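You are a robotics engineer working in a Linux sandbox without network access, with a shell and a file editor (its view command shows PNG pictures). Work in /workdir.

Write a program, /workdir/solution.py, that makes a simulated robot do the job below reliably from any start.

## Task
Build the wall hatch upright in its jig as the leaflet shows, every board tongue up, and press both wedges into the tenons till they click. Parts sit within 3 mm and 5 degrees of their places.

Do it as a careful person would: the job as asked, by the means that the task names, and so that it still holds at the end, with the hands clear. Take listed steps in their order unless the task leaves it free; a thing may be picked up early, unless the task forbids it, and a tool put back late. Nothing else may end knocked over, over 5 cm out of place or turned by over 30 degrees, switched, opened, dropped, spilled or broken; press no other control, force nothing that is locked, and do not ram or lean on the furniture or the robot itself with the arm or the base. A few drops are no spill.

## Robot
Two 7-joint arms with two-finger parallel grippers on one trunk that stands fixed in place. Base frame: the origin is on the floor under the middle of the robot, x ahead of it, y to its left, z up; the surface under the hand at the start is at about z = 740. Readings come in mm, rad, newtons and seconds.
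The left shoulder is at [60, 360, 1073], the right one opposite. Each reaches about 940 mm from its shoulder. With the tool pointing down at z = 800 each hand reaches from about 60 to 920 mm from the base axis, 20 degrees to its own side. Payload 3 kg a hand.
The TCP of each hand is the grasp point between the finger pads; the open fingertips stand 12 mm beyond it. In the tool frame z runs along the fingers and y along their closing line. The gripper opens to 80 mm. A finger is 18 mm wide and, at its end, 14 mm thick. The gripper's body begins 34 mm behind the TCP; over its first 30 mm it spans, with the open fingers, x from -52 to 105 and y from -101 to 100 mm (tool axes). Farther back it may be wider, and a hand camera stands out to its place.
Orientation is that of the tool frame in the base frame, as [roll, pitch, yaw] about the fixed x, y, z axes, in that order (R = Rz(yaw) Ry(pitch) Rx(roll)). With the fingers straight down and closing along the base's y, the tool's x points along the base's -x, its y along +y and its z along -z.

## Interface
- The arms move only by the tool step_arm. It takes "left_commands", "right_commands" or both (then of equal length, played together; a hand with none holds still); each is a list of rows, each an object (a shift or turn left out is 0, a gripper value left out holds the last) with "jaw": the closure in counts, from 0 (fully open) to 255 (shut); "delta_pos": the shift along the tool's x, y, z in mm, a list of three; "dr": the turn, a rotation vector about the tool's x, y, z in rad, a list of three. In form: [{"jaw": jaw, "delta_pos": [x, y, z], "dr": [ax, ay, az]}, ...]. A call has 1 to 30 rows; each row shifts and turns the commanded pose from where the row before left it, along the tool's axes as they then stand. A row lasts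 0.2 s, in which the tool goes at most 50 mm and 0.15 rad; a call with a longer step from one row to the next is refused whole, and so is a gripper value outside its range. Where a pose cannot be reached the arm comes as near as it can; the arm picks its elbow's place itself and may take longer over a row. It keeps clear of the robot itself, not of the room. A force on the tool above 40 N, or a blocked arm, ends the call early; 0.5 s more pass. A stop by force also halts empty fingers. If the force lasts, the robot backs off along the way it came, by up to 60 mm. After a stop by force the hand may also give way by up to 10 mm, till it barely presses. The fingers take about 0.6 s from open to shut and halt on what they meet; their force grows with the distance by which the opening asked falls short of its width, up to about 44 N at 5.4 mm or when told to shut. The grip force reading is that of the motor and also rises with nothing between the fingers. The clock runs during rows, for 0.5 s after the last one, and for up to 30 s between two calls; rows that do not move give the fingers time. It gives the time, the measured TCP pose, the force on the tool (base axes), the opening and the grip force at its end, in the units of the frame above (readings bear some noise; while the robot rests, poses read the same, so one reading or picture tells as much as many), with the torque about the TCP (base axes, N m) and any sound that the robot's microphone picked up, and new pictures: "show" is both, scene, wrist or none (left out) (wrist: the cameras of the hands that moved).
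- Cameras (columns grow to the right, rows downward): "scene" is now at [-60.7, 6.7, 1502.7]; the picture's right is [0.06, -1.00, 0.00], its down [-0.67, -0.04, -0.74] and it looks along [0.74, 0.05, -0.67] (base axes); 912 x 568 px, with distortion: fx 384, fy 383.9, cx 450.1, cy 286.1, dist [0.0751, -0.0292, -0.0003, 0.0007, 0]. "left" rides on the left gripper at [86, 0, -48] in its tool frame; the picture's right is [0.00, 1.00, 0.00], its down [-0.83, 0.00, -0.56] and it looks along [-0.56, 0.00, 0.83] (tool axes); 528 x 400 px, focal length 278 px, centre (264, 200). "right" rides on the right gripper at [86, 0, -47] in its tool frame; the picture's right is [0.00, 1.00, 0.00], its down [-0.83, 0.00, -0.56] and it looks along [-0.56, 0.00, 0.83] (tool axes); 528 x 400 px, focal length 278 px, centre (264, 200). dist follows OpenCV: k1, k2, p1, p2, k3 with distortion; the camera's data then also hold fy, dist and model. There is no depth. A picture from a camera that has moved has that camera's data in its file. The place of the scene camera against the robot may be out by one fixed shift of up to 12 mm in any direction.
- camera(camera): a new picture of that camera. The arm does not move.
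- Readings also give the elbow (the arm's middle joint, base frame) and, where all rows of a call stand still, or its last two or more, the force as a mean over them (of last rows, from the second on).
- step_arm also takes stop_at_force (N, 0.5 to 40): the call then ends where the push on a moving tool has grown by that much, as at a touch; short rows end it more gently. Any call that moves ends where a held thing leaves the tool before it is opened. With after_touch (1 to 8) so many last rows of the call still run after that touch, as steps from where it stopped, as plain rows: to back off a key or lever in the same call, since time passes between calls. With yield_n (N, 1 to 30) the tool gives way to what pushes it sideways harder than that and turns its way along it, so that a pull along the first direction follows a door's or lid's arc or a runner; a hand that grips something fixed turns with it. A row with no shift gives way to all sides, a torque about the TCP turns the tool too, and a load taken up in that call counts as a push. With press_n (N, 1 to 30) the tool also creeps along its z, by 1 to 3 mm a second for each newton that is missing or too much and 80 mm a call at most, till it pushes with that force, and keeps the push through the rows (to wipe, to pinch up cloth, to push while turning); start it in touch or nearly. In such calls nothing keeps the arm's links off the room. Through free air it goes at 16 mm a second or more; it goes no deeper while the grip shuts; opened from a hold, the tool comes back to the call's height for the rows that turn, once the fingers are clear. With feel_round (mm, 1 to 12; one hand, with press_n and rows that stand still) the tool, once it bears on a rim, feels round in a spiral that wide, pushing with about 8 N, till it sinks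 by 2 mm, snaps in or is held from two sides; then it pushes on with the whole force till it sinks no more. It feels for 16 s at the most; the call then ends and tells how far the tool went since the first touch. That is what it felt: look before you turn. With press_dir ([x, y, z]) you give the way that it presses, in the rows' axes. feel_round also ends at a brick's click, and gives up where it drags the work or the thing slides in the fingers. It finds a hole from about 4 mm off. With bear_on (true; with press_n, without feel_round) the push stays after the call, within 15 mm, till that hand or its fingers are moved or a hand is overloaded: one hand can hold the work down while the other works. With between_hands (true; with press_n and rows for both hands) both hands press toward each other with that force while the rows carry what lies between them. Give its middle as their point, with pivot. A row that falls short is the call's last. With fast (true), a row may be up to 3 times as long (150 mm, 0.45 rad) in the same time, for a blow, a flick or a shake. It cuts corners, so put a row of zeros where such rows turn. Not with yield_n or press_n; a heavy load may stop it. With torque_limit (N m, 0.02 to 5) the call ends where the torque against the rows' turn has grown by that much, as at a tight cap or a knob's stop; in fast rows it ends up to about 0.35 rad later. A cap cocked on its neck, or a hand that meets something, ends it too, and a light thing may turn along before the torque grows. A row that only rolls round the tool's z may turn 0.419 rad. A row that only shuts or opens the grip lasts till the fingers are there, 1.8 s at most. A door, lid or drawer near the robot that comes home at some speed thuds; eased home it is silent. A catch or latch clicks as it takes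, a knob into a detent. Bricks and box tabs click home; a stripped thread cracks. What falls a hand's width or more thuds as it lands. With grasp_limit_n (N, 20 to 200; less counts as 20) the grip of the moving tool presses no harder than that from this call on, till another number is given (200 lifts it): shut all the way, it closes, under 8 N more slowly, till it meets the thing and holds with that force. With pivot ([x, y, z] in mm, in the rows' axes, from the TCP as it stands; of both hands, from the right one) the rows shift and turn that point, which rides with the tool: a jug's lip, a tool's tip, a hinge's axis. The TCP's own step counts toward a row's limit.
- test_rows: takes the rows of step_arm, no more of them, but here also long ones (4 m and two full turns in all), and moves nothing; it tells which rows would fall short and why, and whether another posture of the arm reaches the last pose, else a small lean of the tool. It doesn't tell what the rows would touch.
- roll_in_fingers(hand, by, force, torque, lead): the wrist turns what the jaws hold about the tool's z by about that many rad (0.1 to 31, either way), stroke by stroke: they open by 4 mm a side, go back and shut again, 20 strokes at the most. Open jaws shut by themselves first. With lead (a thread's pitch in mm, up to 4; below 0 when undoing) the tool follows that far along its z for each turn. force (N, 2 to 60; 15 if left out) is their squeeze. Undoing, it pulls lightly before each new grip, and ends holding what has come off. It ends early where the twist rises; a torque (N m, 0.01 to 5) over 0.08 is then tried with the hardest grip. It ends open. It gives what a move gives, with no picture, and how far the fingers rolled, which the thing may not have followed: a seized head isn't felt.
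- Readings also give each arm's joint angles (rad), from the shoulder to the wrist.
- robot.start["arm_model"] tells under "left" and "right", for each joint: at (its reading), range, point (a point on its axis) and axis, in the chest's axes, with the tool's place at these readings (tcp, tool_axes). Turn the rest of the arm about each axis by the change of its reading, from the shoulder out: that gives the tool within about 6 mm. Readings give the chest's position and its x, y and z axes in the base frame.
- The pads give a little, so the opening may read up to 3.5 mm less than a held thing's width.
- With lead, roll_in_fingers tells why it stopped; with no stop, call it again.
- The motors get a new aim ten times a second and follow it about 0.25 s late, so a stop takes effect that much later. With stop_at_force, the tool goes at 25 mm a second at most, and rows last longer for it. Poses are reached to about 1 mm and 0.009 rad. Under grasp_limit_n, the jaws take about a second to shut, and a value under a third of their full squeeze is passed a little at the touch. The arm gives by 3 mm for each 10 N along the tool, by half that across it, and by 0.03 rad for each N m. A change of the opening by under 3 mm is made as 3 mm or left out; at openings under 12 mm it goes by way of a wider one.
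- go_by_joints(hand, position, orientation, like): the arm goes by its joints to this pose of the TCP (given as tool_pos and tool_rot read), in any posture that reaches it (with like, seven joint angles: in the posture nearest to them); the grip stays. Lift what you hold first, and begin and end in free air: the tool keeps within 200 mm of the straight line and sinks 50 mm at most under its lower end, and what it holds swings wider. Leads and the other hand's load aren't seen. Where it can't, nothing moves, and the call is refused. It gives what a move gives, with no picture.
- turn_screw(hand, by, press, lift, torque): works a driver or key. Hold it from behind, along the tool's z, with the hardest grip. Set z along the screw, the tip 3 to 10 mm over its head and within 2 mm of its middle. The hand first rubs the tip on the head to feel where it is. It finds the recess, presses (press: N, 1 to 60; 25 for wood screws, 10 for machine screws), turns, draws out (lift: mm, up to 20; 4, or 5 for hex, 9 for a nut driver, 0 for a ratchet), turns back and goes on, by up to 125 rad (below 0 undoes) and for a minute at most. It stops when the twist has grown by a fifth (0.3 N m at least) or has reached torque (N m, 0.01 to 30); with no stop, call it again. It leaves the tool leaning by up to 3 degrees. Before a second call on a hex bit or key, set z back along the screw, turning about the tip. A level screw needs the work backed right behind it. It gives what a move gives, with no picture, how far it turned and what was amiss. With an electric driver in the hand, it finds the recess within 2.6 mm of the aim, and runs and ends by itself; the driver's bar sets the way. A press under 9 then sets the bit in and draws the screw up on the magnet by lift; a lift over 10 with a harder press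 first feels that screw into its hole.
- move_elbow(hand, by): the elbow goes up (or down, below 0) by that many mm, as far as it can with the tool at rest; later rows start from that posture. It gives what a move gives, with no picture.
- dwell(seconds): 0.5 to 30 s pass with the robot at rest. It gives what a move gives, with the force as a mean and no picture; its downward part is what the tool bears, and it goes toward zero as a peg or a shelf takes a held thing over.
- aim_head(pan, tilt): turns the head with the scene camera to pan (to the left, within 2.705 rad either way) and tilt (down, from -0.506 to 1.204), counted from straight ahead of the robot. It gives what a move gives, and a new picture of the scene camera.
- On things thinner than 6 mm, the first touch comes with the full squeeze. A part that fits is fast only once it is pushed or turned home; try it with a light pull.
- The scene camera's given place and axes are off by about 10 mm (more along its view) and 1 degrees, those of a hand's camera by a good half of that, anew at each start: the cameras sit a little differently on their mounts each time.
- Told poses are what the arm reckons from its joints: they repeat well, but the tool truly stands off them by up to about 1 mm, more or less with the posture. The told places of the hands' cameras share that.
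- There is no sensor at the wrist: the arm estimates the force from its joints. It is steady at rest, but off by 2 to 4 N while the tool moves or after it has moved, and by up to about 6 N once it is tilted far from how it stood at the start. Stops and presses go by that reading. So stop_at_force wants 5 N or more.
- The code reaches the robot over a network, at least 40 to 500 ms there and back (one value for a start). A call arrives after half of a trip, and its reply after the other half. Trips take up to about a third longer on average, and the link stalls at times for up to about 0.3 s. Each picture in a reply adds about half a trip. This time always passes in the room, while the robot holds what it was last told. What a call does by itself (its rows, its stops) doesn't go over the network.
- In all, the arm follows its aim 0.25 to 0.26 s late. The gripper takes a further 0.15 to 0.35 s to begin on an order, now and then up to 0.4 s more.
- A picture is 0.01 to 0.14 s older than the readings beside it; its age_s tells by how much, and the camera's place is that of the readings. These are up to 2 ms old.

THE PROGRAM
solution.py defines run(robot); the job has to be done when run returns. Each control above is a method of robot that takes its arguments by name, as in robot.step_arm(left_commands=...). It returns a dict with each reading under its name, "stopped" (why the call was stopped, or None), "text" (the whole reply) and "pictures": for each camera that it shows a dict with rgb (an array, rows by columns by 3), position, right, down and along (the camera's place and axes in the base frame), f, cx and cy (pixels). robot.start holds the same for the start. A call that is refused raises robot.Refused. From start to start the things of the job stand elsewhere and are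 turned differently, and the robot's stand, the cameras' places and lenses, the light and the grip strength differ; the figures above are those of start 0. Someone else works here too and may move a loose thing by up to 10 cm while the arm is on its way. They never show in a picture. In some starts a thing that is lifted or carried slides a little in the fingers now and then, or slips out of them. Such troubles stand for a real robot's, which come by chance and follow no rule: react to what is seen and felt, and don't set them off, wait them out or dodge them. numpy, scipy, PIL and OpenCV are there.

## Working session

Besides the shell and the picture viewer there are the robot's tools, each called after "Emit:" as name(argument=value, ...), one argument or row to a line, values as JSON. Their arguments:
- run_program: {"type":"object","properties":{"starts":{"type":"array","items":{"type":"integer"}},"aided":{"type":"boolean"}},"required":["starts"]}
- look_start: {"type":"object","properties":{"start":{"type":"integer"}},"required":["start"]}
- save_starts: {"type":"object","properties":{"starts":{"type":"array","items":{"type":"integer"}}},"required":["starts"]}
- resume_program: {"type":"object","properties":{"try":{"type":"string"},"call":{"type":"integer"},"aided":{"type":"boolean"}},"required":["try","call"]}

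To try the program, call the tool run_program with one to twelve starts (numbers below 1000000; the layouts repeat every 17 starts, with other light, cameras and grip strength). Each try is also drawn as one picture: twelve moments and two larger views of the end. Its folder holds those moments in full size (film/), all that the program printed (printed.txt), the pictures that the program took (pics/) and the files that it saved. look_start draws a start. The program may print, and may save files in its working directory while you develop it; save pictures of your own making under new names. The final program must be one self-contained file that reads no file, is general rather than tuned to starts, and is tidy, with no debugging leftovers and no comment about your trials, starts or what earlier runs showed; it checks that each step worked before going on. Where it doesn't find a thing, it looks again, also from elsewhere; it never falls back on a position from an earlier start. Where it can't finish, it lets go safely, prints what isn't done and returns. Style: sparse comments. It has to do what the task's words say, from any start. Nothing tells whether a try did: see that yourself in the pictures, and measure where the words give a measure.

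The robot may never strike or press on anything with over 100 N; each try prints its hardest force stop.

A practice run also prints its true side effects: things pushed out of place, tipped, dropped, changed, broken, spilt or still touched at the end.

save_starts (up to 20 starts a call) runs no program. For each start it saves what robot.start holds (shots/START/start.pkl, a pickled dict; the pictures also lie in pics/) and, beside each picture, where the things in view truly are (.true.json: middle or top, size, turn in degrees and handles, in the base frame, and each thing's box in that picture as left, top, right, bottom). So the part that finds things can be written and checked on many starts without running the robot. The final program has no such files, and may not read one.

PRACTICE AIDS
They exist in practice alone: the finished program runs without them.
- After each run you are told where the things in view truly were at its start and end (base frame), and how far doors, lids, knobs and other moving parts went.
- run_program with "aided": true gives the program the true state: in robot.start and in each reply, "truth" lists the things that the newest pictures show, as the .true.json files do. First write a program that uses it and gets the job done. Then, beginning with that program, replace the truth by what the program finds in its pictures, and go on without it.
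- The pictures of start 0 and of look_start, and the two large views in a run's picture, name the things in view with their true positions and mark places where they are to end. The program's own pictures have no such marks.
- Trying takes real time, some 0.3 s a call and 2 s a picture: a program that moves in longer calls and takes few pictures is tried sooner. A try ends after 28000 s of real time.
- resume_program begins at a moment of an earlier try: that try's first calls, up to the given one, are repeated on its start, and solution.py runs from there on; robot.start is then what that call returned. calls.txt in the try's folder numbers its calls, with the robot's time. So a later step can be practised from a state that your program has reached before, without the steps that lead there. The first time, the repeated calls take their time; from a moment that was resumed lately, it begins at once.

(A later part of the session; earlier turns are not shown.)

```bash
cd /workdir && ls && wc -l src/* stub.py && cat src/a_geo.py src/b_parts.py
```

```text
K0.pkl
ana.py
ba.pkl
ba1.py
ba2.py
ba3.py
build.sh
exp1.py
exp2.py
exp3.py
exp4.py
exp5.py
exp6.py
exp7.py
kin.py
lib0.py
lib1.py
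lib2.py
meas.py
pics
runs
shots
show.py
simik.py
solution.py
src
start0
stub.py
t1.py
t2.py
tools.py
tracks.pkl
v
  100 src/a_geo.py
  136 src/b_parts.py
  157 src/c_arm.py
  215 src/e_plan.py
   60 src/f_move.py
  145 src/h_job.py
   67 stub.py
  880 total
"""Builds the wall hatch in its jig: rail, stiles, boards, top rail, wedges.

Poses are 4 x 4 matrices in mm. A box is the matrix that maps the cube [-1, 1]^3 onto it.
"""
import itertools

import cv2
import numpy as np
from numpy.linalg import inv, norm
from scipy.spatial.transform import Rotation

RANDOM = np.random.default_rng(0)
X, Y, Z = np.eye(3)


class Trouble(Exception):
    """A step did not work out."""


class Lost(Trouble):
    """A part is not where it was thought to be."""

    def __init__(self, thing):
        super().__init__(f'lost track of a {thing.kind.name}')
        self.thing = thing


# ---------------------------------------------------------------- geometry

def frame(position=(0, 0, 0), axes=np.eye(3)):
    T = np.eye(4)
    T[:3, :3], T[:3, 3] = axes, position
    return T


def shift(x=0, y=0, z=0):
    return frame((x, y, z))


def turn(axis, degrees):
    return frame(axes=Rotation.from_rotvec(np.multiply(axis, degrees), degrees=True).as_matrix())


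def twist(v):
    return frame(v[:3], Rotation.from_rotvec(v[3:]).as_matrix())


def unit(v):
    return v / (norm(v, axis=-1, keepdims=True) + 1e-9)


def aimed(position, z, y):
    z = unit(np.asarray(z, float))
    x = unit(np.cross(y, z))
    return frame(position, np.column_stack([x, np.cross(z, x), z]))


def carry(T, points):
    return points @ T[:3, :3].T + T[:3, 3]


def rotation_vector(R):
    sine = np.stack([R[..., 2, 1] - R[..., 1, 2], R[..., 0, 2] - R[..., 2, 0], R[..., 1, 0] - R[..., 0, 1]], -1) / 2
    cosine = (R[..., 0, 0] + R[..., 1, 1] + R[..., 2, 2] - 1) / 2
    return unit(sine) * np.arctan2(norm(sine, axis=-1), cosine)[..., None]


def box(*spans):
    spans = np.array([s if np.ndim(s) else (-s, s) for s in spans], float)
    return frame(spans.mean(1), np.diag(np.ptp(spans, axis=1) / 2))


def clearance(moving, fixed, most=40.0):
    """Least gap between each set of moving boxes (..., k, 4, 4) and the fixed ones (m, 4, 4)."""
    sets = moving.reshape(-1, *moving.shape[-3:])
    least = np.full(len(sets), float(most))
    middle, half = sets[..., :3, 3], abs(sets[..., :3, :3]).sum(-1)
    for B in fixed:
        n, k = np.nonzero((abs(middle - B[:3, 3]) - half - abs(B[:3, :3]).sum(-1)).max(-1) < least[:, None])
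        if not len(n):
            continue
        a, b = sets[n, k, :3, :3], B[:3, :3]
        ua, ub = unit(a.swapaxes(1, 2)), np.broadcast_to(unit(b.T), a.shape)
        axes = np.concatenate([ua, ub, unit(np.cross(ua[:, :, None], ub[:, None] + 1e-4)).reshape(-1, 9, 3)], 1)
        apart = abs(axes @ (middle[n, k] - B[:3, 3])[..., None])[..., 0]
        np.minimum.at(least, n, (apart - abs(axes @ a).sum(-1) - abs(axes @ b).sum(-1)).max(1))
    return least.reshape(moving.shape[:-3])


def hidden(eye, points, boxes):
    """Which points the boxes hide from the eye."""
    result = np.zeros(len(points), bool)
    for B in inv(boxes):
        start = carry(B, eye)
        way = carry(B, points) - start + 1e-9
        a, b = (-1 - start) / way, (1 - start) / way
        enter, leave = np.minimum(a, b).max(1), np.maximum(a, b).min(1)
        result |= (enter < leave) & (enter < 1) & (enter > 0)
    return result


# ---------------------------------------------------------------- shapes

HAND = np.array([box(21, 101, (-62, -34)), box(32, 102, (-128, -62)), box((-52, -20), 24, (-84, -43)),
                 box((30, 80), 10, (-84, -58)), box((74, 105), 15, (-78, -38)),
                 box(44, 44, (-157, -100)), box((44, 90), 28, (-150, -104))])
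FINGER = np.array([box(9, (0, 14), (-10, 12)), shift(0, 15, -19) @ turn(X, 40) @ box(10, 5, 12),
                   box(10.5, (10, 27), (-34, -23))])


def hand_boxes(opening):
    finger = shift(0, opening / 2) @ FINGER
    return np.concatenate([finger, turn(Z, 180) @ finger, HAND])


def block(*spans, bevel=0.0, on=None):
    """A convex solid as rows of (normal, offset). The bevel goes on the edges of the faces named in on."""
    B = box(*spans)
    faces = [np.append(s * n, -s * n @ B[:3, 3] - B[i, i]) for i, n in enumerate((X, Y, Z)) for s in (-1, 1)]
    pairs = [(a, b) for a, b in itertools.combinations(faces, 2) if bevel and a[:3] @ b[:3] == 0]
    return np.array(faces + [(a + b + [0, 0, 0, bevel]) / 2 ** 0.5 for a, b in pairs
                             if on is None or max((a + b)[:3] @ np.transpose(on)) > 0])


def taper(x, y, z, bottom, top):
    """A block that narrows across y, from the width top to the width bottom."""
    slope = (top - bottom) / 2 / (z[1] - z[0])
    flanks = [np.array([0, s, -slope, slope * z[0] - bottom / 2 - s * y]) / np.hypot(1, slope) for s in (-1, 1)]
    return np.vstack([block(x, 1, z)[[0, 1, 4, 5]], flanks])


class Kind:
    """What one sort of thing looks like, the room it takes and where it can be gripped."""

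    def __init__(self, name, hull, solids=(), cuts=(), flips=(0, 180)):
        self.name, self.hull, self.solids, self.cuts = name, np.array(hull), solids, cuts
        self.flips = [turn(Z, a) for a in flips]
        self.middle = self.hull[0, :3, 3]
        self.grips, self.widths, self.costs = np.zeros((0, 4, 4)), np.zeros(0), np.zeros(0)

    def add_grips(self, face, approach, closing, width, depths, leans, spots=(0,), cost=0.0):
        """Grips from one face: at spots along it, leaning about the closing line, camera to either side."""
        along = np.cross(approach, closing)
        rows = list(itertools.product(enumerate(depths), both(leans), both(spots), (1, -1)))
        grips = np.array([aimed(face + along * spot + approach * depth, approach, closing * side) @ turn(Y, lean)
                          for (_, depth), lean, spot, side in rows])
        costs = np.array([cost + 0.5 * rank + abs(lean) / 100 + (spot / 70) ** 2 for (rank, _), lean, spot, _ in rows])
        free = clearance(grips[:, None] @ HAND, self.hull) > 3.5
        self.grips = np.concatenate([self.grips, grips[free]])
        self.widths = np.append(self.widths, [width] * free.sum())
        self.costs = np.append(self.costs, costs[free])


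def both(values):
    return sorted({s * v for v in values for s in (1, -1)})


RAIL_HEIGHT, BOARD_HEIGHT, TONGUE, STILE_BODY = 34, 36, 5.5, 217
MORTISE_Y, TENON_Y, FOOT, HEAD = 116, -4, 30, 34


def make_rail(name, tongued):
    tongue = (1.75, 94, (RAIL_HEIGHT, RAIL_HEIGHT + TONGUE))
    body = (13, 140, (0, RAIL_HEIGHT))
    cuts = [block(7.4, (y - 10.4, y + 10.4), (-1, 35)) for y in (MORTISE_Y, -MORTISE_Y)]
    if tongued:
        kind = Kind(name, [box(*body), box(*tongue)], [block(*body), block(*tongue)], cuts)
    else:
        kind = Kind(name, [box(*body)], [block(*body)], cuts + [block(2.5, 106, (-1, 6))])
    leans, spots, height = (0, 10, 20, 30), (0, 25, 50, 80), RAIL_HEIGHT + TONGUE * tongued
    kind.add_grips(Z * RAIL_HEIGHT, -Z, X, 26, (11, 4), leans, spots)
    kind.add_grips(Z * 0, Z, X, 26, (11,), leans, spots)
    for s in (X, -X):
        kind.add_grips(s * 13 + Z * height / 2, -s, Z, height, (9.5,), leans, spots)
    return kind


def make_stile():
    body, tenon = (13, 17, (0, STILE_BODY)), (7, (TENON_Y - 10, TENON_Y + 10), (-FOOT, STILE_BODY + HEAD))
    top = STILE_BODY + HEAD
    kind = Kind('stile', [box(*body), box(*tenon)], [block(*body), block(*tenon, bevel=2, on=(Z, -Z))],
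                [block(6.7, (9, 18), (-1, STILE_BODY + 1)), taper(8, TENON_Y, (top - 20, top + 1), 2, 7.2)], (0,))
    leans, spots = (0, 10, 20, 35), (0, 25, 50)
    for s in (X, -X):
        kind.add_grips(s * 13 + kind.middle, -s, Y, 34, (10.5, 4), leans, spots)
    for s in (Y, -Y):
        kind.add_grips(s * 17 + kind.middle, -s, X, 26, (14,), leans, spots)
    kind.add_grips(Y * TENON_Y + Z * top, -Z, X, 14, (18,), (0, 10), cost=0.5)
    return kind


def make_board(name, slotted):
    body, tongue = (6, 102, (0, BOARD_HEIGHT)), (1.75, 102, (BOARD_HEIGHT, BOARD_HEIGHT + TONGUE))
    kind = Kind(name, [box(*body), box(*tongue)], [block(*body, bevel=1.5), block(*tongue)], [block(2.5, 103, (-1, 6))])
    height = BOARD_HEIGHT + TONGUE
    spots = (0, 6, 12, 18, 25, 40)
    kind.add_grips(Z * BOARD_HEIGHT, -Z, X, 12, (9,), (0, 10, 15, 20), spots)
    kind.add_grips(Z * BOARD_HEIGHT, -Z, X, 12, (18,), (0, 5, 10), spots, cost=0.2)
    kind.add_grips(Z * BOARD_HEIGHT, -Z, X, 12, (9,), (0, 20), (80,))
    kind.add_grips(Z * 0, Z, X, 12, (12,), (0, 20), (0, 40, 80))
    for s in (X, -X):
        kind.add_grips(s * 6 + Z * height / 2, -s, Z, height, (-1.5, -4), (0, 20), (0, 40, 65, 88))
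    return kind


def make_wedge():
    kind = Kind('wedge', [box(6.5, 4, (0, 38))], [taper(6.5, 0, (0, 38), 2, 8)])
    kind.add_grips(Z * 38, -Z, X, 13, (0,), (0, 10, 20))
    return kind


def make_jig():
    walls = [(x, y, (0, 24)) for x in ((13.5, 31.5), (-31.5, -13.5)) for y in ((50, 130), (-130, -50))]
    stops = [(19, y, (0, 17)) for y in ((141, 153), (-153, -141))]
    plate = (49, 163.5, (-12, 0))
    return Kind('jig', [box(*plate)] + [box(*b) for b in walls + stops],
                [block(*plate)] + [block(*b, bevel=2, on=(Z,)) for b in walls + stops])


JIG, STILE, WEDGE = make_jig(), make_stile(), make_wedge()
TONGUED_RAIL, GROOVED_RAIL = make_rail('tongued rail', True), make_rail('grooved rail', False)
PALE_BOARD, SLOTTED_BOARD = make_board('pale board', False), make_board('slotted board', True)


class Thing:
    def __init__(self, kind, pose):
        self.kind, self.pose = kind, pose

    @property
    def boxes(self):
        return self.pose @ self.kind.hull

    @property
    def middle(self):
        return carry(self.pose, self.kind.middle)
```

```bash
cd /workdir && cat src/c_arm.py src/e_plan.py
```

```text
# ---------------------------------------------------------------- arms

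REST = np.array([0.2, 0.5, 0.0, 1.7, 0.0, 1.0, -0.8])
STIFF = np.array([0.5, 1.0, 0.7, 0.3, 0.25, 0.3, 0.05])
STRETCHED = 0.52


class Chain:
    """Kinematics and rough shape of one arm."""

    def __init__(self, start, name):
        model = start['arm_model'][name]
        chest = frame(start['chest position'], np.transpose(start['chest axes']))
        self.side = 1 if name == 'left' else -1
        self.zero = np.array(model['at'])
        self.low, self.high = np.transpose(model['range']).copy()
        self.low[3] = STRETCHED
        self.points = p = carry(chest, np.array(model['point']))
        self.axes = a = unit(np.array(model['axis']) @ chest[:3, :3].T)
        self.tool = chest @ aimed(model['tcp'], model['tool_axes'][2], model['tool_axes'][1])
        self.screws = np.zeros((7, 4, 4))
        self.screws[:, :3, :3] = np.cross(np.eye(3), a[:, None])
        self.screws[:, :3, 3] = np.cross(p, a)
        elbow_axis, wrist_axis = (v * np.sign(v @ Y) * -self.side for v in (a[3], a[5]))
        forearm = aimed(p[5], a[4] * np.sign(a[4] @ (p[5] - p[3])), wrist_axis)
        wrist = aimed(p[5], self.tool[:3, 2], wrist_axis)
        out = np.sign(wrist[:3, 0] @ (p[6] - p[5]))
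        self.links = np.array([aimed(p[1], p[3] - p[1], elbow_axis) @ box(75, 110, (0, 390)),
                               forearm @ box(62, 62, (-400, -150)), forearm @ box(55, (-50, 125), (-190, 48)),
                               wrist @ box(sorted([-48 * out, 132 * out]), (-44, 50), (-82, 51))])
        self.link_joints = [2, 4, 4, 5]
        self.stock = np.clip(RANDOM.normal(REST, [0.6, 0.45, 0.5, 0.6, 1.6, 0.6, 1.8], (40000, 7)), self.low, self.high)
        self.stock_keys = self.key(self.reach(self.stock))

    @staticmethod
    def key(T):
        return np.concatenate([T[:, :3, 3] / 250, T[:, :3, 0] * 0.7, T[:, :3, 2] * 1.3], 1).astype(np.float32)

    def frames(self, q):
        angle = (q - self.zero)[..., None, None]
        steps = np.eye(4) + np.sin(angle) * self.screws + (1 - np.cos(angle)) * (self.screws @ self.screws)
        for i in range(1, 7):
            steps[..., i, :, :] = steps[..., i - 1, :, :] @ steps[..., i, :, :]
        return steps

    def reach(self, q):
        return self.frames(q)[..., 6, :, :] @ self.tool

    def boxes(self, q, on_tool, tool=None):
        frames = self.frames(q)
        tool = frames[..., 6, :, :] @ self.tool if tool is None else tool
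        return np.concatenate([tool[..., None, :, :] @ on_tool, frames[..., self.link_joints, :, :] @ self.links], -3)

    def strain(self, q):
        room = np.minimum(q - self.low, self.high - q)
        return ((q - REST) ** 2 @ STIFF) * 0.3 + (np.maximum(0.35 - room, 0) ** 2).sum(-1) * 12

    def solve(self, goals, q, rounds, ease=0.0):
        """Least-motion inverse kinematics, as the arm does it; with ease it also relaxes the posture."""
        for i in range(rounds + 1):
            frames = self.frames(q)
            tool = frames[:, 6] @ self.tool
            error = np.concatenate([goals[:, :3, 3] - tool[:, :3, 3],
                                    300 * rotation_vector(goals[:, :3, :3] @ tool[:, :3, :3].swapaxes(1, 2))], 1)
            if i == rounds:
                return q, norm(error, axis=1) < 0.5
            axes = (frames[..., :3, :3] @ self.axes[..., None])[..., 0]
            arms = tool[:, None, :3, 3] - (frames[..., :3, :3] @ self.points[..., None])[..., 0] - frames[..., :3, 3]
            J = np.concatenate([np.cross(axes, arms), 300 * axes], 2)
            wish = (REST - q) * STIFF + 3 * (np.maximum(self.low + 0.35 - q, 0) - np.maximum(q + 0.35 - self.high, 0))
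            wish = wish * (ease if i < rounds - 5 else 0)
            rest = error[..., None] - J.swapaxes(1, 2) @ wish[..., None]
            step = wish + (J @ np.linalg.solve(J.swapaxes(1, 2) @ J + 10 * np.eye(6), rest))[..., 0]
            q = np.clip(q + step / np.maximum(1, abs(step).max(1, keepdims=True) / 0.4), self.low, self.high)

    def postures(self, goals, seeds=4):
        """A few relaxed postures for each tool pose: (n, seeds, 7), and which of them reach it."""
        nearness = 2 * self.key(goals) @ self.stock_keys.T - (self.stock_keys ** 2).sum(1)
        q = self.stock[np.argpartition(-nearness, seeds, axis=1)[:, :seeds]].reshape(-1, 7)
        q, good = self.solve(np.repeat(goals, seeds, 0), q, 22, ease=0.25)
        return q.reshape(-1, seeds, 7), good.reshape(-1, seeds)

    def within_reach(self, T):
        shoulder, elbow, wrist = self.points[[1, 3, 5]]
        length = norm(elbow - shoulder) + norm(wrist - elbow)
        at_tool, seen = carry(inv(self.tool), wrist), (inv(T) @ np.append(shoulder, 1))[..., :3]
        return np.hypot(norm(seen[..., :2], axis=-1) - norm(at_tool[:2]), seen[..., 2] - at_tool[2]) < length


class Arm(Chain):
    """One arm's state and its plain moves."""

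    def __init__(self, robot, name):
        super().__init__(robot.start, name)
        self.robot, self.name = robot, name
        self.load = self.grip = self.other = None
        self.read(robot.start)
        self.aim = self.pose
        picture = robot.start['pictures'][name]
        self.mount = inv(self.pose) @ aimed(picture['position'], picture['along'], picture['down'])

    def read(self, reply):
        position, angles, joints, self.width = (reply[f'{self.name}_{key}']
                                                for key in ('tool_pos', 'tool_rot', 'joint angles', 'width'))
        self.q, self.pose = np.array(joints), frame(position, Rotation.from_euler('xyz', angles).as_matrix())
        if self.load:
            self.load.pose = self.pose @ inv(self.grip)

    def hold(self, thing):
        self.load, self.grip = thing, inv(thing.pose) @ self.pose

    @property
    def on_tool(self):
        hand = hand_boxes(self.width)
        return np.concatenate([hand, inv(self.grip) @ self.load.kind.hull]) if self.load else hand

    @property
    def body(self):
        return self.boxes(self.q, hand_boxes(self.width), self.pose)

    def call(self, control, aim, **arguments):
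        try:
            self.reply = reply = control(**arguments)
        except self.robot.Refused as refusal:
            raise Trouble(f'a move of the {self.name} arm was refused: {refusal}') from None
        self.read(reply)
        self.other.read(reply)
        arrived = not reply['stopped'] and not any('out of reach' in key for key in reply)
        self.aim = aim if arrived else self.pose
        for arm in (self, self.other):
            if arm.load and arm.width < 2:
                lost, arm.load = arm.load, None
                raise Lost(lost)
        return arrived

    def slide(self, *poses, stride=25, **options):
        """Straight moves of the tool; tells whether it arrived."""
        rows = []
        for A, B in itertools.pairwise([self.aim, *poses]):
            way, spin = B[:3, 3] - A[:3, 3], rotation_vector(A[:3, :3].T @ B[:3, :3])
            n = int(1 + max(norm(way) / stride, norm(spin) / 0.1))
            for i in range(n):
                axes = A[:3, :3] @ Rotation.from_rotvec(spin * i / n).as_matrix()
                rows.append({'delta_pos': (way @ axes / n).tolist(), 'dr': (spin / n).tolist()})
        return self.call(self.robot.step_arm, poses[-1], **{f'{self.name}_commands': rows + [{}]}, **options)

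    def jaws(self, opening):
        rows = [{'jaw': round(255 * (1 - min(opening, 80) / 80))}]
        self.call(self.robot.step_arm, self.aim, **{f'{self.name}_commands': rows})

    def swing(self, q, pose):
        angles = Rotation.from_matrix(pose[:3, :3]).as_euler('xyz')
        if not self.call(self.robot.go_by_joints, pose, hand=self.name, position=pose[:3, 3].tolist(),
                         orientation=angles.tolist(), like=q.tolist()):
            raise Trouble(f'the {self.name} arm was stopped on its way')


# ---------------------------------------------------------------- planning

BACK = 1025
HOVER, SLACK, HANDOVER_COST = 55, 9, 4.0


def line(A, B, spacing=16):
    """Poses from just after A to B, which differ by a shift."""
    n = int(1 + norm(B[:3, 3] - A[:3, 3]) / spacing)
    return [A + (B - A) * (i + 1) / n for i in range(n)]


def swept(boxes, distance):
    """The tool's boxes, stretched over a move back along its axis."""
    half = abs(boxes[..., :3, :3]).sum(-1) + Z * distance / 2
    result = np.zeros_like(boxes)
    result[..., [0, 1, 2], [0, 1, 2]], result[..., 3] = half, boxes[..., 3] - np.append(Z * distance / 2, 0)
    return result


def hands_for(widths):
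    shapes = {w: hand_boxes(w + SLACK) for w in set(widths)}
    return np.array([shapes[w] for w in widths])


def tilted(tools, degrees):
    """Tool poses tipped out of the closing plane, so that the wrist comes nearer to the robot."""
    axes = unit(np.cross(tools[..., :3, 1], Z))
    axes *= np.where(axes[..., 1:2] > 0, -1, 1)
    result = tools.copy()
    result[..., :3, :3] = Rotation.from_rotvec(axes * degrees, degrees=True).as_matrix() @ tools[..., :3, :3]
    return result


def way_out(tools, rise):
    """Where the open hand goes from a placed part: up, or back if it came from the side."""
    result = tools.copy()
    result[..., :3, 3] += np.where(tools[..., 2, 2, None] < -0.6, Z * rise, -45 * tools[..., :3, 2])
    return result


class Seat:
    """A place in the hatch. The part goes from a staging point to above its place, then down by depth."""

    def __init__(self, name, kind, place, depth, supports, staging=(0, 0, 14), falls=(0,)):
        self.name, self.kind, self.place, self.depth, self.supports = name, kind, place, depth, supports
        self.staging, self.falls = np.array(staging), falls

    def path(self, flip, fall):
        goal = self.place() @ flip
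        above = shift(0, 0, self.depth + 4) @ goal
        staging = shift(*self.staging) @ above
        return np.array([staging] + line(staging, above) + line(above, shift(0, 0, fall) @ goal))


class Planner:
    """Finds grips, postures and free ways among the things on the bench."""

    def __init__(self, robot):
        self.arms = left, right = Arm(robot, 'left'), Arm(robot, 'right')
        left.other, right.other = right, left
        self.things, self.fixtures = [], []
        self.table, self.front = 740.0, 600.0

    def obstacles(self, *but):
        bench = [box((self.front - 80, 1300), 900, (self.table - 700, self.table)),
                 box((BACK, 1300), 900, (self.table, self.table + 270)), box((BACK + 130, 1300), 900, (0, 2000))]
        return np.concatenate([bench + self.fixtures] + [t.boxes for t in self.things if t not in but])

    @staticmethod
    def rate(arm, paths, on_tool, fixed, least=1.0, ample=7.0):
        """Cost and starting posture for each straight tool path (n, m, 4, 4); infinite where it can't be done."""
        costs, starts = np.full(len(paths), np.inf), np.zeros((len(paths), 7))
        on_tool = np.broadcast_to(on_tool, (len(paths), *on_tool.shape[-3:]))
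        n = np.nonzero(arm.within_reach(paths).all(1))[0]
        room = np.full(len(paths), ample)
        for step in paths.swapaxes(0, 1)[::-1]:
            if len(n):
                room[n] = np.minimum(room[n], clearance(step[n, None] @ on_tool[n], fixed, ample))
                n = n[room[n] > least]
        if not len(n):
            return costs, starts
        first, good = arm.postures(paths[n, 0])
        n, first = np.repeat(n, good.shape[1])[good.ravel()], first[good]
        q, strain, room = first, arm.strain(first), room[n]
        for step in paths.swapaxes(0, 1):
            if len(n):
                q, good = arm.solve(step[n], q, 4)
                room = np.minimum(room, clearance(arm.boxes(q, HAND[:0]), fixed, ample))
                strain = np.maximum(strain, arm.strain(q))
                n, first, q, strain, room = (v[good & (room > least)] for v in (n, first, q, strain, room))
        total = strain + (1 - room / ample) + 0.02 * norm(first - arm.q, axis=1)
        order = np.argsort(-total)
        costs[n[order]], starts[n[order]] = total[order], first[order]
        return costs, starts

    def rate_picks(self, arm, part, tilt, least):
        tools = tilted(part.pose @ part.kind.grips, tilt)
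        n = np.nonzero(tools[:, 2, 2] < -0.55)[0]
        paths = np.stack([shift(0, 0, h) @ tools[n] for h in np.linspace(HOVER, 0, 4)], 1)
        costs, starts = np.full(len(tools), np.inf), np.zeros((len(tools), 7))
        costs[n], starts[n] = self.rate(arm, paths, hands_for(part.kind.widths[n] + tilt / 2), self.obstacles(part), least)
        return costs, starts

    def rate_placings(self, arm, part, seat, grips, widths):
        """For each grip the best way to the seat: cost, starting posture and (flip, fall)."""
        ways, results = list(itertools.product(part.kind.flips, seat.falls)), []
        for flip, fall in ways:
            paths = seat.path(flip, fall) @ grips[:, None]
            if not fall:
                paths = np.concatenate([paths, way_out(paths[:, -1:], 0)], 1)
            costs, starts = self.rate(arm, paths, hands_for(widths), self.obstacles(part))
            results.append((costs + fall / 40, starts))
        costs, starts = (np.array(v) for v in zip(*results))
        best = costs.argmin(0)
        return costs.min(0), starts[best, np.arange(len(grips))], [ways[i] for i in best]

    @staticmethod
    def room_beside(kind, grip, width):
        """Cost of each of a kind's grips for its nearness to a hand that already holds the part."""
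        gap = clearance(kind.grips[:, None] @ swept(hands_for(kind.widths), HOVER),
                        grip @ swept(hand_boxes(width + SLACK), HOVER), 25.0)
        return np.where(gap > 6, 1 - gap / 25, np.inf)

    def costs_to_go(self, seats, part):
        """Yields what each grip of each arm costs from there on, allowing one more handover each time."""
        kind = part.kind
        costs = {arm: kind.costs + np.min([self.rate_placings(arm, part, seat, kind.grips, kind.widths)[0]
                                           for seat in seats], 0) for arm in self.arms}
        for _ in range(3):
            yield costs
            before, costs = costs, dict(costs)
            for arm in self.arms:
                takers = before[arm.other]
                for i in np.argsort(takers + RANDOM.exponential(0.7, len(takers)))[:12]:
                    if np.isfinite(takers[i]):
                        beside = self.room_beside(kind, kind.grips[i], kind.widths[i])
                        costs[arm] = np.minimum(costs[arm], kind.costs + beside + takers[i] + HANDOVER_COST)

    def plan_pick(self, parts, seats):
        """The best of (part, arm, number of the grip, tilt, posture above it)."""
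        for tilt, least in ((0, 1.0), (14, 1.0), (0, -3.0), (22, -3.0)):
            picks = {(part, arm): self.rate_picks(arm, part, tilt, least) for part in parts for arm in self.arms}
            if all(np.isinf(costs).all() for costs, _ in picks.values()):
                continue
            for to_go in self.costs_to_go(seats, parts[0]):
                part, arm = min(picks, key=lambda k: (picks[k][0] + to_go[k[1]]).min())
                costs = picks[part, arm][0] + to_go[arm]
                if np.isfinite(costs.min()):
                    return part, arm, costs.argmin(), tilt, picks[part, arm][1][costs.argmin()]
        raise Trouble(f'no way to take a {parts[0].kind.name} to its place')

    def plan_handover(self, giver, seats):
        """The part's pose in the air, the number of the taker's grip, and both arms' postures."""
        part, kind, taker = giver.load, giver.load.kind, giver.other
        beside, fixed = self.room_beside(kind, giver.grip, giver.width), self.obstacles(part)
        poses = np.tile(np.eye(4), (1500, 1, 1))
        poses[:, :3, :3] = Rotation.random(len(poses), RANDOM).as_matrix()
        middles = RANDOM.uniform([self.front + 20, -90, self.table + 130], [self.front + 110, 90, self.table + 300], (len(poses), 3))
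        poses[:, :3, 3] = middles - poses[:, :3, :3] @ kind.middle
        poses = poses[clearance(poses[:, None] @ kind.hull, fixed) > 30]
        backs = np.array([shift(0, 0, -d) for d in np.linspace(0, HOVER, 3)])
        poses = poses[(poses @ giver.grip)[:, 2, 2] < 0.2]
        giving, q_giver = self.rate(giver, (poses @ giver.grip)[:, None] @ backs, hand_boxes(giver.width), fixed, 15, 30)
        for to_go in self.costs_to_go(seats, part):
            costs = to_go[taker] + beside
            for i in np.argsort(costs)[:min(6, np.isfinite(costs).sum())]:
                taking, q_taker = self.rate(taker, (poses @ kind.grips[i])[:, None] @ backs[::-1], hand_boxes(60), fixed, 15, 30)
                total = giving + taking
                for n in np.argsort(total)[:min(10, np.isfinite(total).sum())]:
                    if clearance(taker.boxes(q_taker[n], HAND), giver.boxes(q_giver[n], HAND)) > 25:
                        return poses[n], i, q_giver[n], q_taker[n]
        raise Trouble(f'no way to pass the {kind.name} to the other hand')

    def plan_route(self, arm, goal):
        """Postures from here to the goal, with free straight ways in joint space between them."""
        fixed, on_tool = np.concatenate([self.obstacles(arm.load), arm.other.body]), arm.on_tool
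        ends = np.array([arm.q, goal])

        def room(q):
            gap = clearance(arm.boxes(q, on_tool), fixed, 25.0)
            if arm.load:
                middle = arm.reach(q) @ inv(arm.grip) @ np.append(arm.load.kind.middle, 1)
                gap = np.minimum(gap, middle[:, 0] - self.front + 25)
            return gap

        def length(a, b):
            return norm((a - b) * [1, 1, 0.7, 0.7, 0.4, 0.4, 0.2], axis=-1)

        def free(a, b):
            a, b = np.broadcast_arrays(a, b)
            n, steps = np.arange(len(a)), int(4 + 45 * length(a, b).max(initial=0))
            for shares in np.array_split(RANDOM.permutation(steps + 1) / steps, 6):
                q = a[n, None] + shares[:, None] * (b - a)[n, None]
                needed = np.minimum(22, (tight + 35 * length(q[:, :, None], ends)).min(2))
                n = n[(room(q.reshape(-1, 7)).reshape(needed.shape) > needed).all(1)]
            return n

        tight = np.minimum(room(ends), 14) - 1.5
        if len(free(ends[:1], ends[1:])):
            return ends
        for spread in (0.25, 0.4, 0.6, 0.3, 0.8):
            blend = np.clip(RANDOM.uniform(-0.4, 1.4, (240, 1)), 0, 1)
            vias = arm.q + blend * (goal - arm.q) + spread * RANDOM.uniform(0.3, 1, (240, 1)) * RANDOM.normal(size=(240, 7))
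            vias = np.clip(vias, arm.low + 0.1, arm.high - 0.1)
            vias = vias[room(vias) > 22]
            first, last = vias[free(arm.q, vias)], vias[free(goal, vias)]
            a, b = np.repeat(first, len(last), 0), np.tile(last, (len(first), 1))
            order = np.argsort(length(arm.q, a) + length(a, b) + length(b, goal) + 0.2 * (a != b).any(1))[:600]
            for batch in np.array_split(order, 10):
                for i in batch[free(a[batch], b[batch])]:
                    return np.array([arm.q, a[i], b[i], goal])
        return None
```

```bash
cd /workdir && cat src/f_move.py stub.py src/h_job.py
```

```text
class Mover(Planner):
    """Carries out planned moves."""

    def travel(self, arm, q, pose):
        self.make_room(arm, q)
        route = self.plan_route(arm, q)
        if route is None and not arm.other.load:
            self.park(arm.other)
            route = self.plan_route(arm, q)
        if route is None:
            raise Trouble(f'no free way for the {arm.name} arm')
        stops = []
        for a, b in itertools.pairwise(route):
            stops += list(np.linspace(a, b, 1 + int(np.ceil((abs(b - a) * [1, 1, 1, 1, 0.6, 0.6, 0.4]).max() / 0.8)))[1:])
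        for stop in stops[:-1]:
            arm.swing(stop, arm.reach(stop))
        arm.swing(q, pose)

    def make_room(self, arm, q):
        if not arm.other.load and clearance(arm.boxes(q, arm.on_tool), arm.other.body, 60) < 35:
            self.park(arm.other)

    def visit(self, arm, poses):
        """Goes to the easiest of some tool poses."""
        costs, starts = self.rate(arm, poses[:, None], arm.on_tool, self.obstacles(arm.load), 20, 40)
        if np.isinf(costs.min()):
            raise Trouble(f'the {arm.name} arm can not get there')
        self.travel(arm, starts[costs.argmin()], poses[costs.argmin()])

    def park(self, arm):
        pose = aimed((self.front - 110, 430 * arm.side, self.table + 330), -Z, Y)
        if norm(arm.pose - pose) > 5:
            costs, starts = self.rate(arm, pose[None, None], arm.on_tool, self.obstacles(arm.load))
            route = self.plan_route(arm, starts[0])
            if route is not None:
                self.travel(arm, starts[0], pose)

    def post(self, arm, points, keep_clear, distances=(210, 280)):
        """Takes the arm to where its camera sees most of the points from the robot's side."""
        middle = points.mean(0)
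        cameras = np.array([aimed(middle + distance * way, -way, -Z) @ turn(Z, roll)
                            for swing, rise in itertools.product((-20, 0, 20, 40, 60), (20, 35, 50, 65))
                            for way in [(turn(Z, -swing * arm.side) @ turn(Y, rise))[:3, :3] @ -X]
                            for distance in distances for roll in (0, 180)])
        tools = cameras @ inv(arm.mount)
        fixed = np.concatenate([self.obstacles(), keep_clear])
        costs, starts = self.rate(arm, tools[:, None], hand_boxes(80), fixed, 25, 45)
        in_view = np.concatenate([arm.other.body] + [t.boxes for t in self.things])
        for i in np.nonzero(np.isfinite(costs))[0]:
            eye, seen = cameras[i, :3, 3], carry(inv(cameras[i]), points)
            clear = (abs(seen[:, :2]) < seen[:, 2:] * [0.85, 0.62]).all(1)
            clear &= ~hidden(eye, points + 3 * unit(eye - points), np.concatenate([in_view, tools[i] @ hand_boxes(80)[:6]]))
            costs[i] = 0.15 * costs[i] - 4 * clear.mean() + norm(eye - middle) / 200
        if np.isinf(costs.min()):
            raise Trouble(f'the {arm.name} camera can not get a view')
        if arm.width < 75:
            arm.jaws(80)
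        self.travel(arm, starts[costs.argmin()], tools[costs.argmin()])


import pickle
np.set_printoptions(precision=2, suppress=True, linewidth=220)
LYING = np.array([[0, 0, 1., 0], [0, -1, 0, 0], [1, 0, 0, 0], [0, 0, 0, 1]])
KIND={'tongued rail':TONGUED_RAIL,'grooved rail':GROOVED_RAIL,'grooved stile':STILE,'pale hatch board':PALE_BOARD,'slotted hatch board':SLOTTED_BOARD,'tenon wedge':WEDGE}
def from_truth(t):
    k=KIND[t['name']]; x,y,z=t['centre']
    if k is STILE: return Thing(k,shift(x,y,753)@turn(Z,t['yaw']+90)@LYING@shift(0,0,-110.5))
    return Thing(k,shift(x,y,t['foot_top_z'][0])@turn(Z,t['yaw']+90))
_call = Arm.call
def _logged(self, control, aim, **kw):
    try:
        return _call(self, control, aim, **kw)
    finally:
        r = self.reply; Arm.count += 1
        odd = {k: v for k, v in r.items() if k not in self.robot.start and 'mean' not in k and 'allow' not in k}
        print(Arm.count, r['clock'], self.name[0], 'J' if 'like' in kw else 's', self.pose[:3, 3].round(1), (self.pose - aim)[:3, 3].round(1), 'w', self.width, r[self.name + '_wrist_force'], self.q, ('dq %.2f' % abs(self.q - kw['like']).max()) if 'like' in kw else '', str(odd or '')[:170])
Arm.call = _logged; Arm.count = 0
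class Eyes(Mover):
    n = 0
    def __init__(self, robot):
        super().__init__(robot); self.robot = robot
    def shot(self, cam, tag):
        r = self.robot.camera(camera=cam); Arm.count += 1
        pickle.dump(dict(tag=tag, cam=cam, picture=r['pictures'][cam], truth=r.get('truth'), things=[(t.kind.name, t.pose) for t in self.things],
             arms={a.name: dict(q=a.q, pose=a.pose, width=a.width, load=self.things.index(a.load) if a.load else None) for a in self.arms}), open('%03d_%s_%s.pkl' % (self.n, tag, cam), 'wb'))
        self.n += 1
        return [t for t in r.get('truth', []) if t['name'] in KIND]
    def survey(self):
        self.jig = Thing(JIG, shift(785, 0, 752))
        self.things = [self.jig] + [from_truth(t) for t in self.robot.start['truth'] if t['name'] in KIND]
        assert len(self.things) == 13, len(self.things)
        self.fixtures = [box((615, 925), (-380, -230), (740, 760)), box((645, 675), 60, (740, 758.5))]
    def check_pick(self, arm, part):
        ts = [t for t in self.shot(arm.name, 'pick') if KIND[t['name']] is part.kind]
        if not ts or min(norm(from_truth(t).middle - part.middle) for t in ts) > 4:
            print('MOVED', part.kind.name, part.middle); raise Lost(part)
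    def search(self, part):
        for a in self.arms: self.park(a)
        ts = [t for t in self.shot('scene', 'search') if KIND[t['name']] is part.kind]
        others = [t for t in self.things if t.kind is part.kind and t is not part]
        t = max(ts, key=lambda t: min([norm(o.middle - t['centre']) for o in others] or [0]))
        print('SEARCH', part.middle, t)
        if part.middle[2] > 790 or part.kind not in (STILE, TONGUED_RAIL, GROOVED_RAIL):
            for a in self.arms:
                for y in (150, 300):
                    self.visit(a, np.array([aimed((x, y * a.side, 1150), Z * -1 + X * .2, -X) @ turn(Z, r) @ inv(a.mount) for x in (650, 700) for r in (0, 180)])); self.shot(a.name, 'lost')
            raise Trouble('DROPPED')
        part.pose = from_truth(t).pose
    def junction(self, part, supports):
        c = np.array([[x, y, z] for x in (-1, 1) for y in (-1, 1) for z in (-1, 1)], float)
        own = np.concatenate([carry(B, c) for B in part.boxes]); own = own[own[:, 2] < own[:, 2].min() + 40]
        sup = np.concatenate([carry(B, c) for s in supports for B in s.boxes])
        return np.concatenate([own, sup[norm(sup[:, None] - own, axis=2).min(1) < 65]])
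    def measure(self, arm, supports):
        for a in self.arms:
            ts = self.shot(a.name, 'measure')
        for t in ts:
            if KIND[t['name']] is arm.load.kind and norm(arm.load.middle - t['centre']) < 25: print('   held', arm.load.middle, t['centre'], t['yaw'], t['tilt'])
    def check_seat(self, seat, part, arm):
        for t in self.shot(arm.other.name, 'seat'):
            if KIND[t['name']] is part.kind and norm(part.middle - t['centre']) < 25: print('   SEATED', seat.name, t['centre'], t['yaw'], t['tilt'], t['foot_top_z'])
    def wedge_test(self, arm, seat, goal):
        for i in range(3):
            arm.slide(shift(0, 0, -12) @ arm.aim, stop_at_force=12 + 12 * i)
            for t in self.shot(arm.other.name, 'wedge'):
                if t['centre'][2] > 1000: print('   ', t['name'], t['centre'], t['foot_top_z'])

# ---------------------------------------------------------------- the job

class Job(Eyes):
    def __init__(self, robot):
        super().__init__(robot)
        self.placed = {}

    def steps(self):
        """The leaflet's steps; the seats within one may be filled in any order."""
        placed = self.placed

        def on_rail(y, z, flip=0):
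            return lambda: level(placed['bottom rail'].pose, self.jig.pose) @ shift(0, y, z) @ turn(Z, flip)

        def stile_tops():
            return [carry(placed[f'{side} stile'].pose, [0, TENON_Y, STILE_BODY]) for side in ('left', 'right')]

        def between_stiles(z):
            def place():
                left, right = stile_tops()
                up = self.jig.pose[:3, 2]
                return aimed((left + right) / 2, up, left - right) @ shift(0, 0, z)
            return place

        def on_tenon(side):
            return lambda: level(placed[f'{side} stile'].pose @ shift(0, TENON_Y, STILE_BODY + HEAD - 20), self.jig.pose)

        stiles = ['left stile', 'right stile']
        yield [Seat('bottom rail', TONGUED_RAIL, lambda: self.jig.pose, 24, [])]
        yield [Seat(name, STILE, on_rail(s * (MORTISE_Y + TENON_Y), RAIL_HEIGHT, 90 + 90 * s), FOOT, ['bottom rail'])
               for name, s in zip(stiles, (1, -1))]
        for n, kind in enumerate([PALE_BOARD] * 4 + [SLOTTED_BOARD, PALE_BOARD]):
            depth = STILE_BODY - n * BOARD_HEIGHT
            yield [Seat(f'board {n + 1}', kind, between_stiles(-depth), depth, stiles, (-40, 0, 1), (0, 20, 40) if n < 3 else (0,))]
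        yield [Seat('top rail', GROOVED_RAIL, between_stiles(0), HEAD, stiles)]
        yield [Seat(f'{side} wedge', WEDGE, on_tenon(side), 20, ['top rail', f'{side} stile']) for side in ('left', 'right')]

    def loose(self, kind):
        return [t for t in self.things if t.kind is kind and t not in self.placed.values()]

    def pick(self, seats):
        part, arm, i, tilt, q = self.plan_pick(self.loose(seats[0].kind), seats)
        grip, width = part.kind.grips[i], part.kind.widths[i]
        above = shift(0, 0, HOVER)
        self.travel(arm, q, above @ tilted(part.pose @ grip, tilt))
        self.check_pick(arm, part)
        tool = tilted(part.pose @ grip, tilt)
        arm.jaws(width + tilt / 2 + SLACK)
        arm.slide(above @ tool, stride=15)
        arm.slide(tool, stop_at_force=15)
        if norm((arm.pose - tool)[:3, 3]) < 3:
            arm.jaws(0)
            if -3.5 < arm.width - width < 2 + tilt / 2:
                arm.load, arm.grip = part, grip
                arm.slide(above @ tool, stride=12)
                return arm
            arm.jaws(width + SLACK)
        arm.slide(above @ tool)
        raise Lost(part)

    def hand_over(self, giver, seats):
        part, taker = giver.load, giver.other
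        pose, i, q_giver, q_taker = self.plan_handover(giver, seats)
        grip, width, back = part.kind.grips[i], part.kind.widths[i], shift(0, 0, -HOVER)
        self.travel(giver, q_giver, pose @ giver.grip)
        self.travel(taker, q_taker, pose @ grip @ back)
        self.measure(giver, [])
        taker.jaws(width + SLACK + 6)
        tool = part.pose @ grip
        taker.slide(tool @ back, stride=15)
        if taker.slide(tool, stop_at_force=15):
            taker.jaws(0)
            if abs(taker.width - width) < 3:
                taker.hold(part)
                giver.load = None
                giver.jaws(giver.width + SLACK + 6)
                giver.slide(giver.aim @ back)
                return taker
            taker.jaws(width + SLACK + 6)
        taker.slide(tool @ back)
        return giver

    def insert(self, arm, seat, q, flip, fall):
        part, supports = arm.load, [self.placed[name] for name in seat.supports] or [self.jig]
        self.travel(arm, q, seat.path(flip, fall)[0] @ arm.grip)
        points = self.junction(part, supports)
        self.post(arm.other, points, np.concatenate([arm.body, shift(*-seat.staging) @ arm.body, shift(0, 0, -seat.depth) @ arm.body]))
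        for attempt in range(4):
            self.measure(arm, supports)
            goal = seat.place() @ flip @ arm.grip
            above = shift(0, 0, seat.depth + 4) @ goal
            if attempt == 0:
                arm.slide(shift(*seat.staging) @ above, stride=10)
            arm.slide(above, stop_at_force=12)
            arm.slide(shift(0, 0, fall or -3) @ goal, stop_at_force=18)
            short = arm.pose[2, 3] - goal[2, 3]
            print('  insert', seat.name, 'fall', fall, 'short', round(short, 1), arm.reply[arm.name + '_wrist_force'])
            if short < fall + 5:
                break
            arm.slide(above)
        else:
            raise Trouble(f'the {seat.name} does not go in')
        if part.kind is WEDGE:
            self.wedge_test(arm, seat, goal)
        arm.load = None
        part.pose = seat.place() @ flip
        arm.jaws(arm.width + SLACK + 3)
        arm.slide(way_out(arm.aim, above[2, 3] - arm.aim[2, 3]))
        self.placed[seat.name] = part
        self.check_seat(seat, part, arm)

    def fill(self, seats):
        arm = self.pick(seats)
        for _ in range(5):
            options = [(seat, *self.rate_placings(arm, arm.load, seat, arm.grip[None], [arm.width])) for seat in seats]
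            seat, costs, starts, ways = min(options, key=lambda option: option[1][0])
            if np.isfinite(costs[0]):
                return self.insert(arm, seat, starts[0], *ways[0])
            arm = self.hand_over(arm, seats)
        raise Trouble(f'no grip found for the {seats[0].name}')

    def build(self):
        self.survey()
        for step in self.steps():
            for _ in range(6):
                seats = [seat for seat in step if seat.name not in self.placed]
                if not seats:
                    break
                try:
                    self.fill(seats)
                except Lost as lost:
                    print(lost)
                    self.search(lost.thing)
        for arm in self.arms:
            self.park(arm)


def level(pose, like):
    """The pose's place and long axis, upright and heading as the other pose."""
    return aimed(pose[:3, 3], like[:3, 2], pose[:3, 1] * np.sign(pose[:3, 1] @ like[:3, 1]))


def run(robot):
    Job(robot).build()
```

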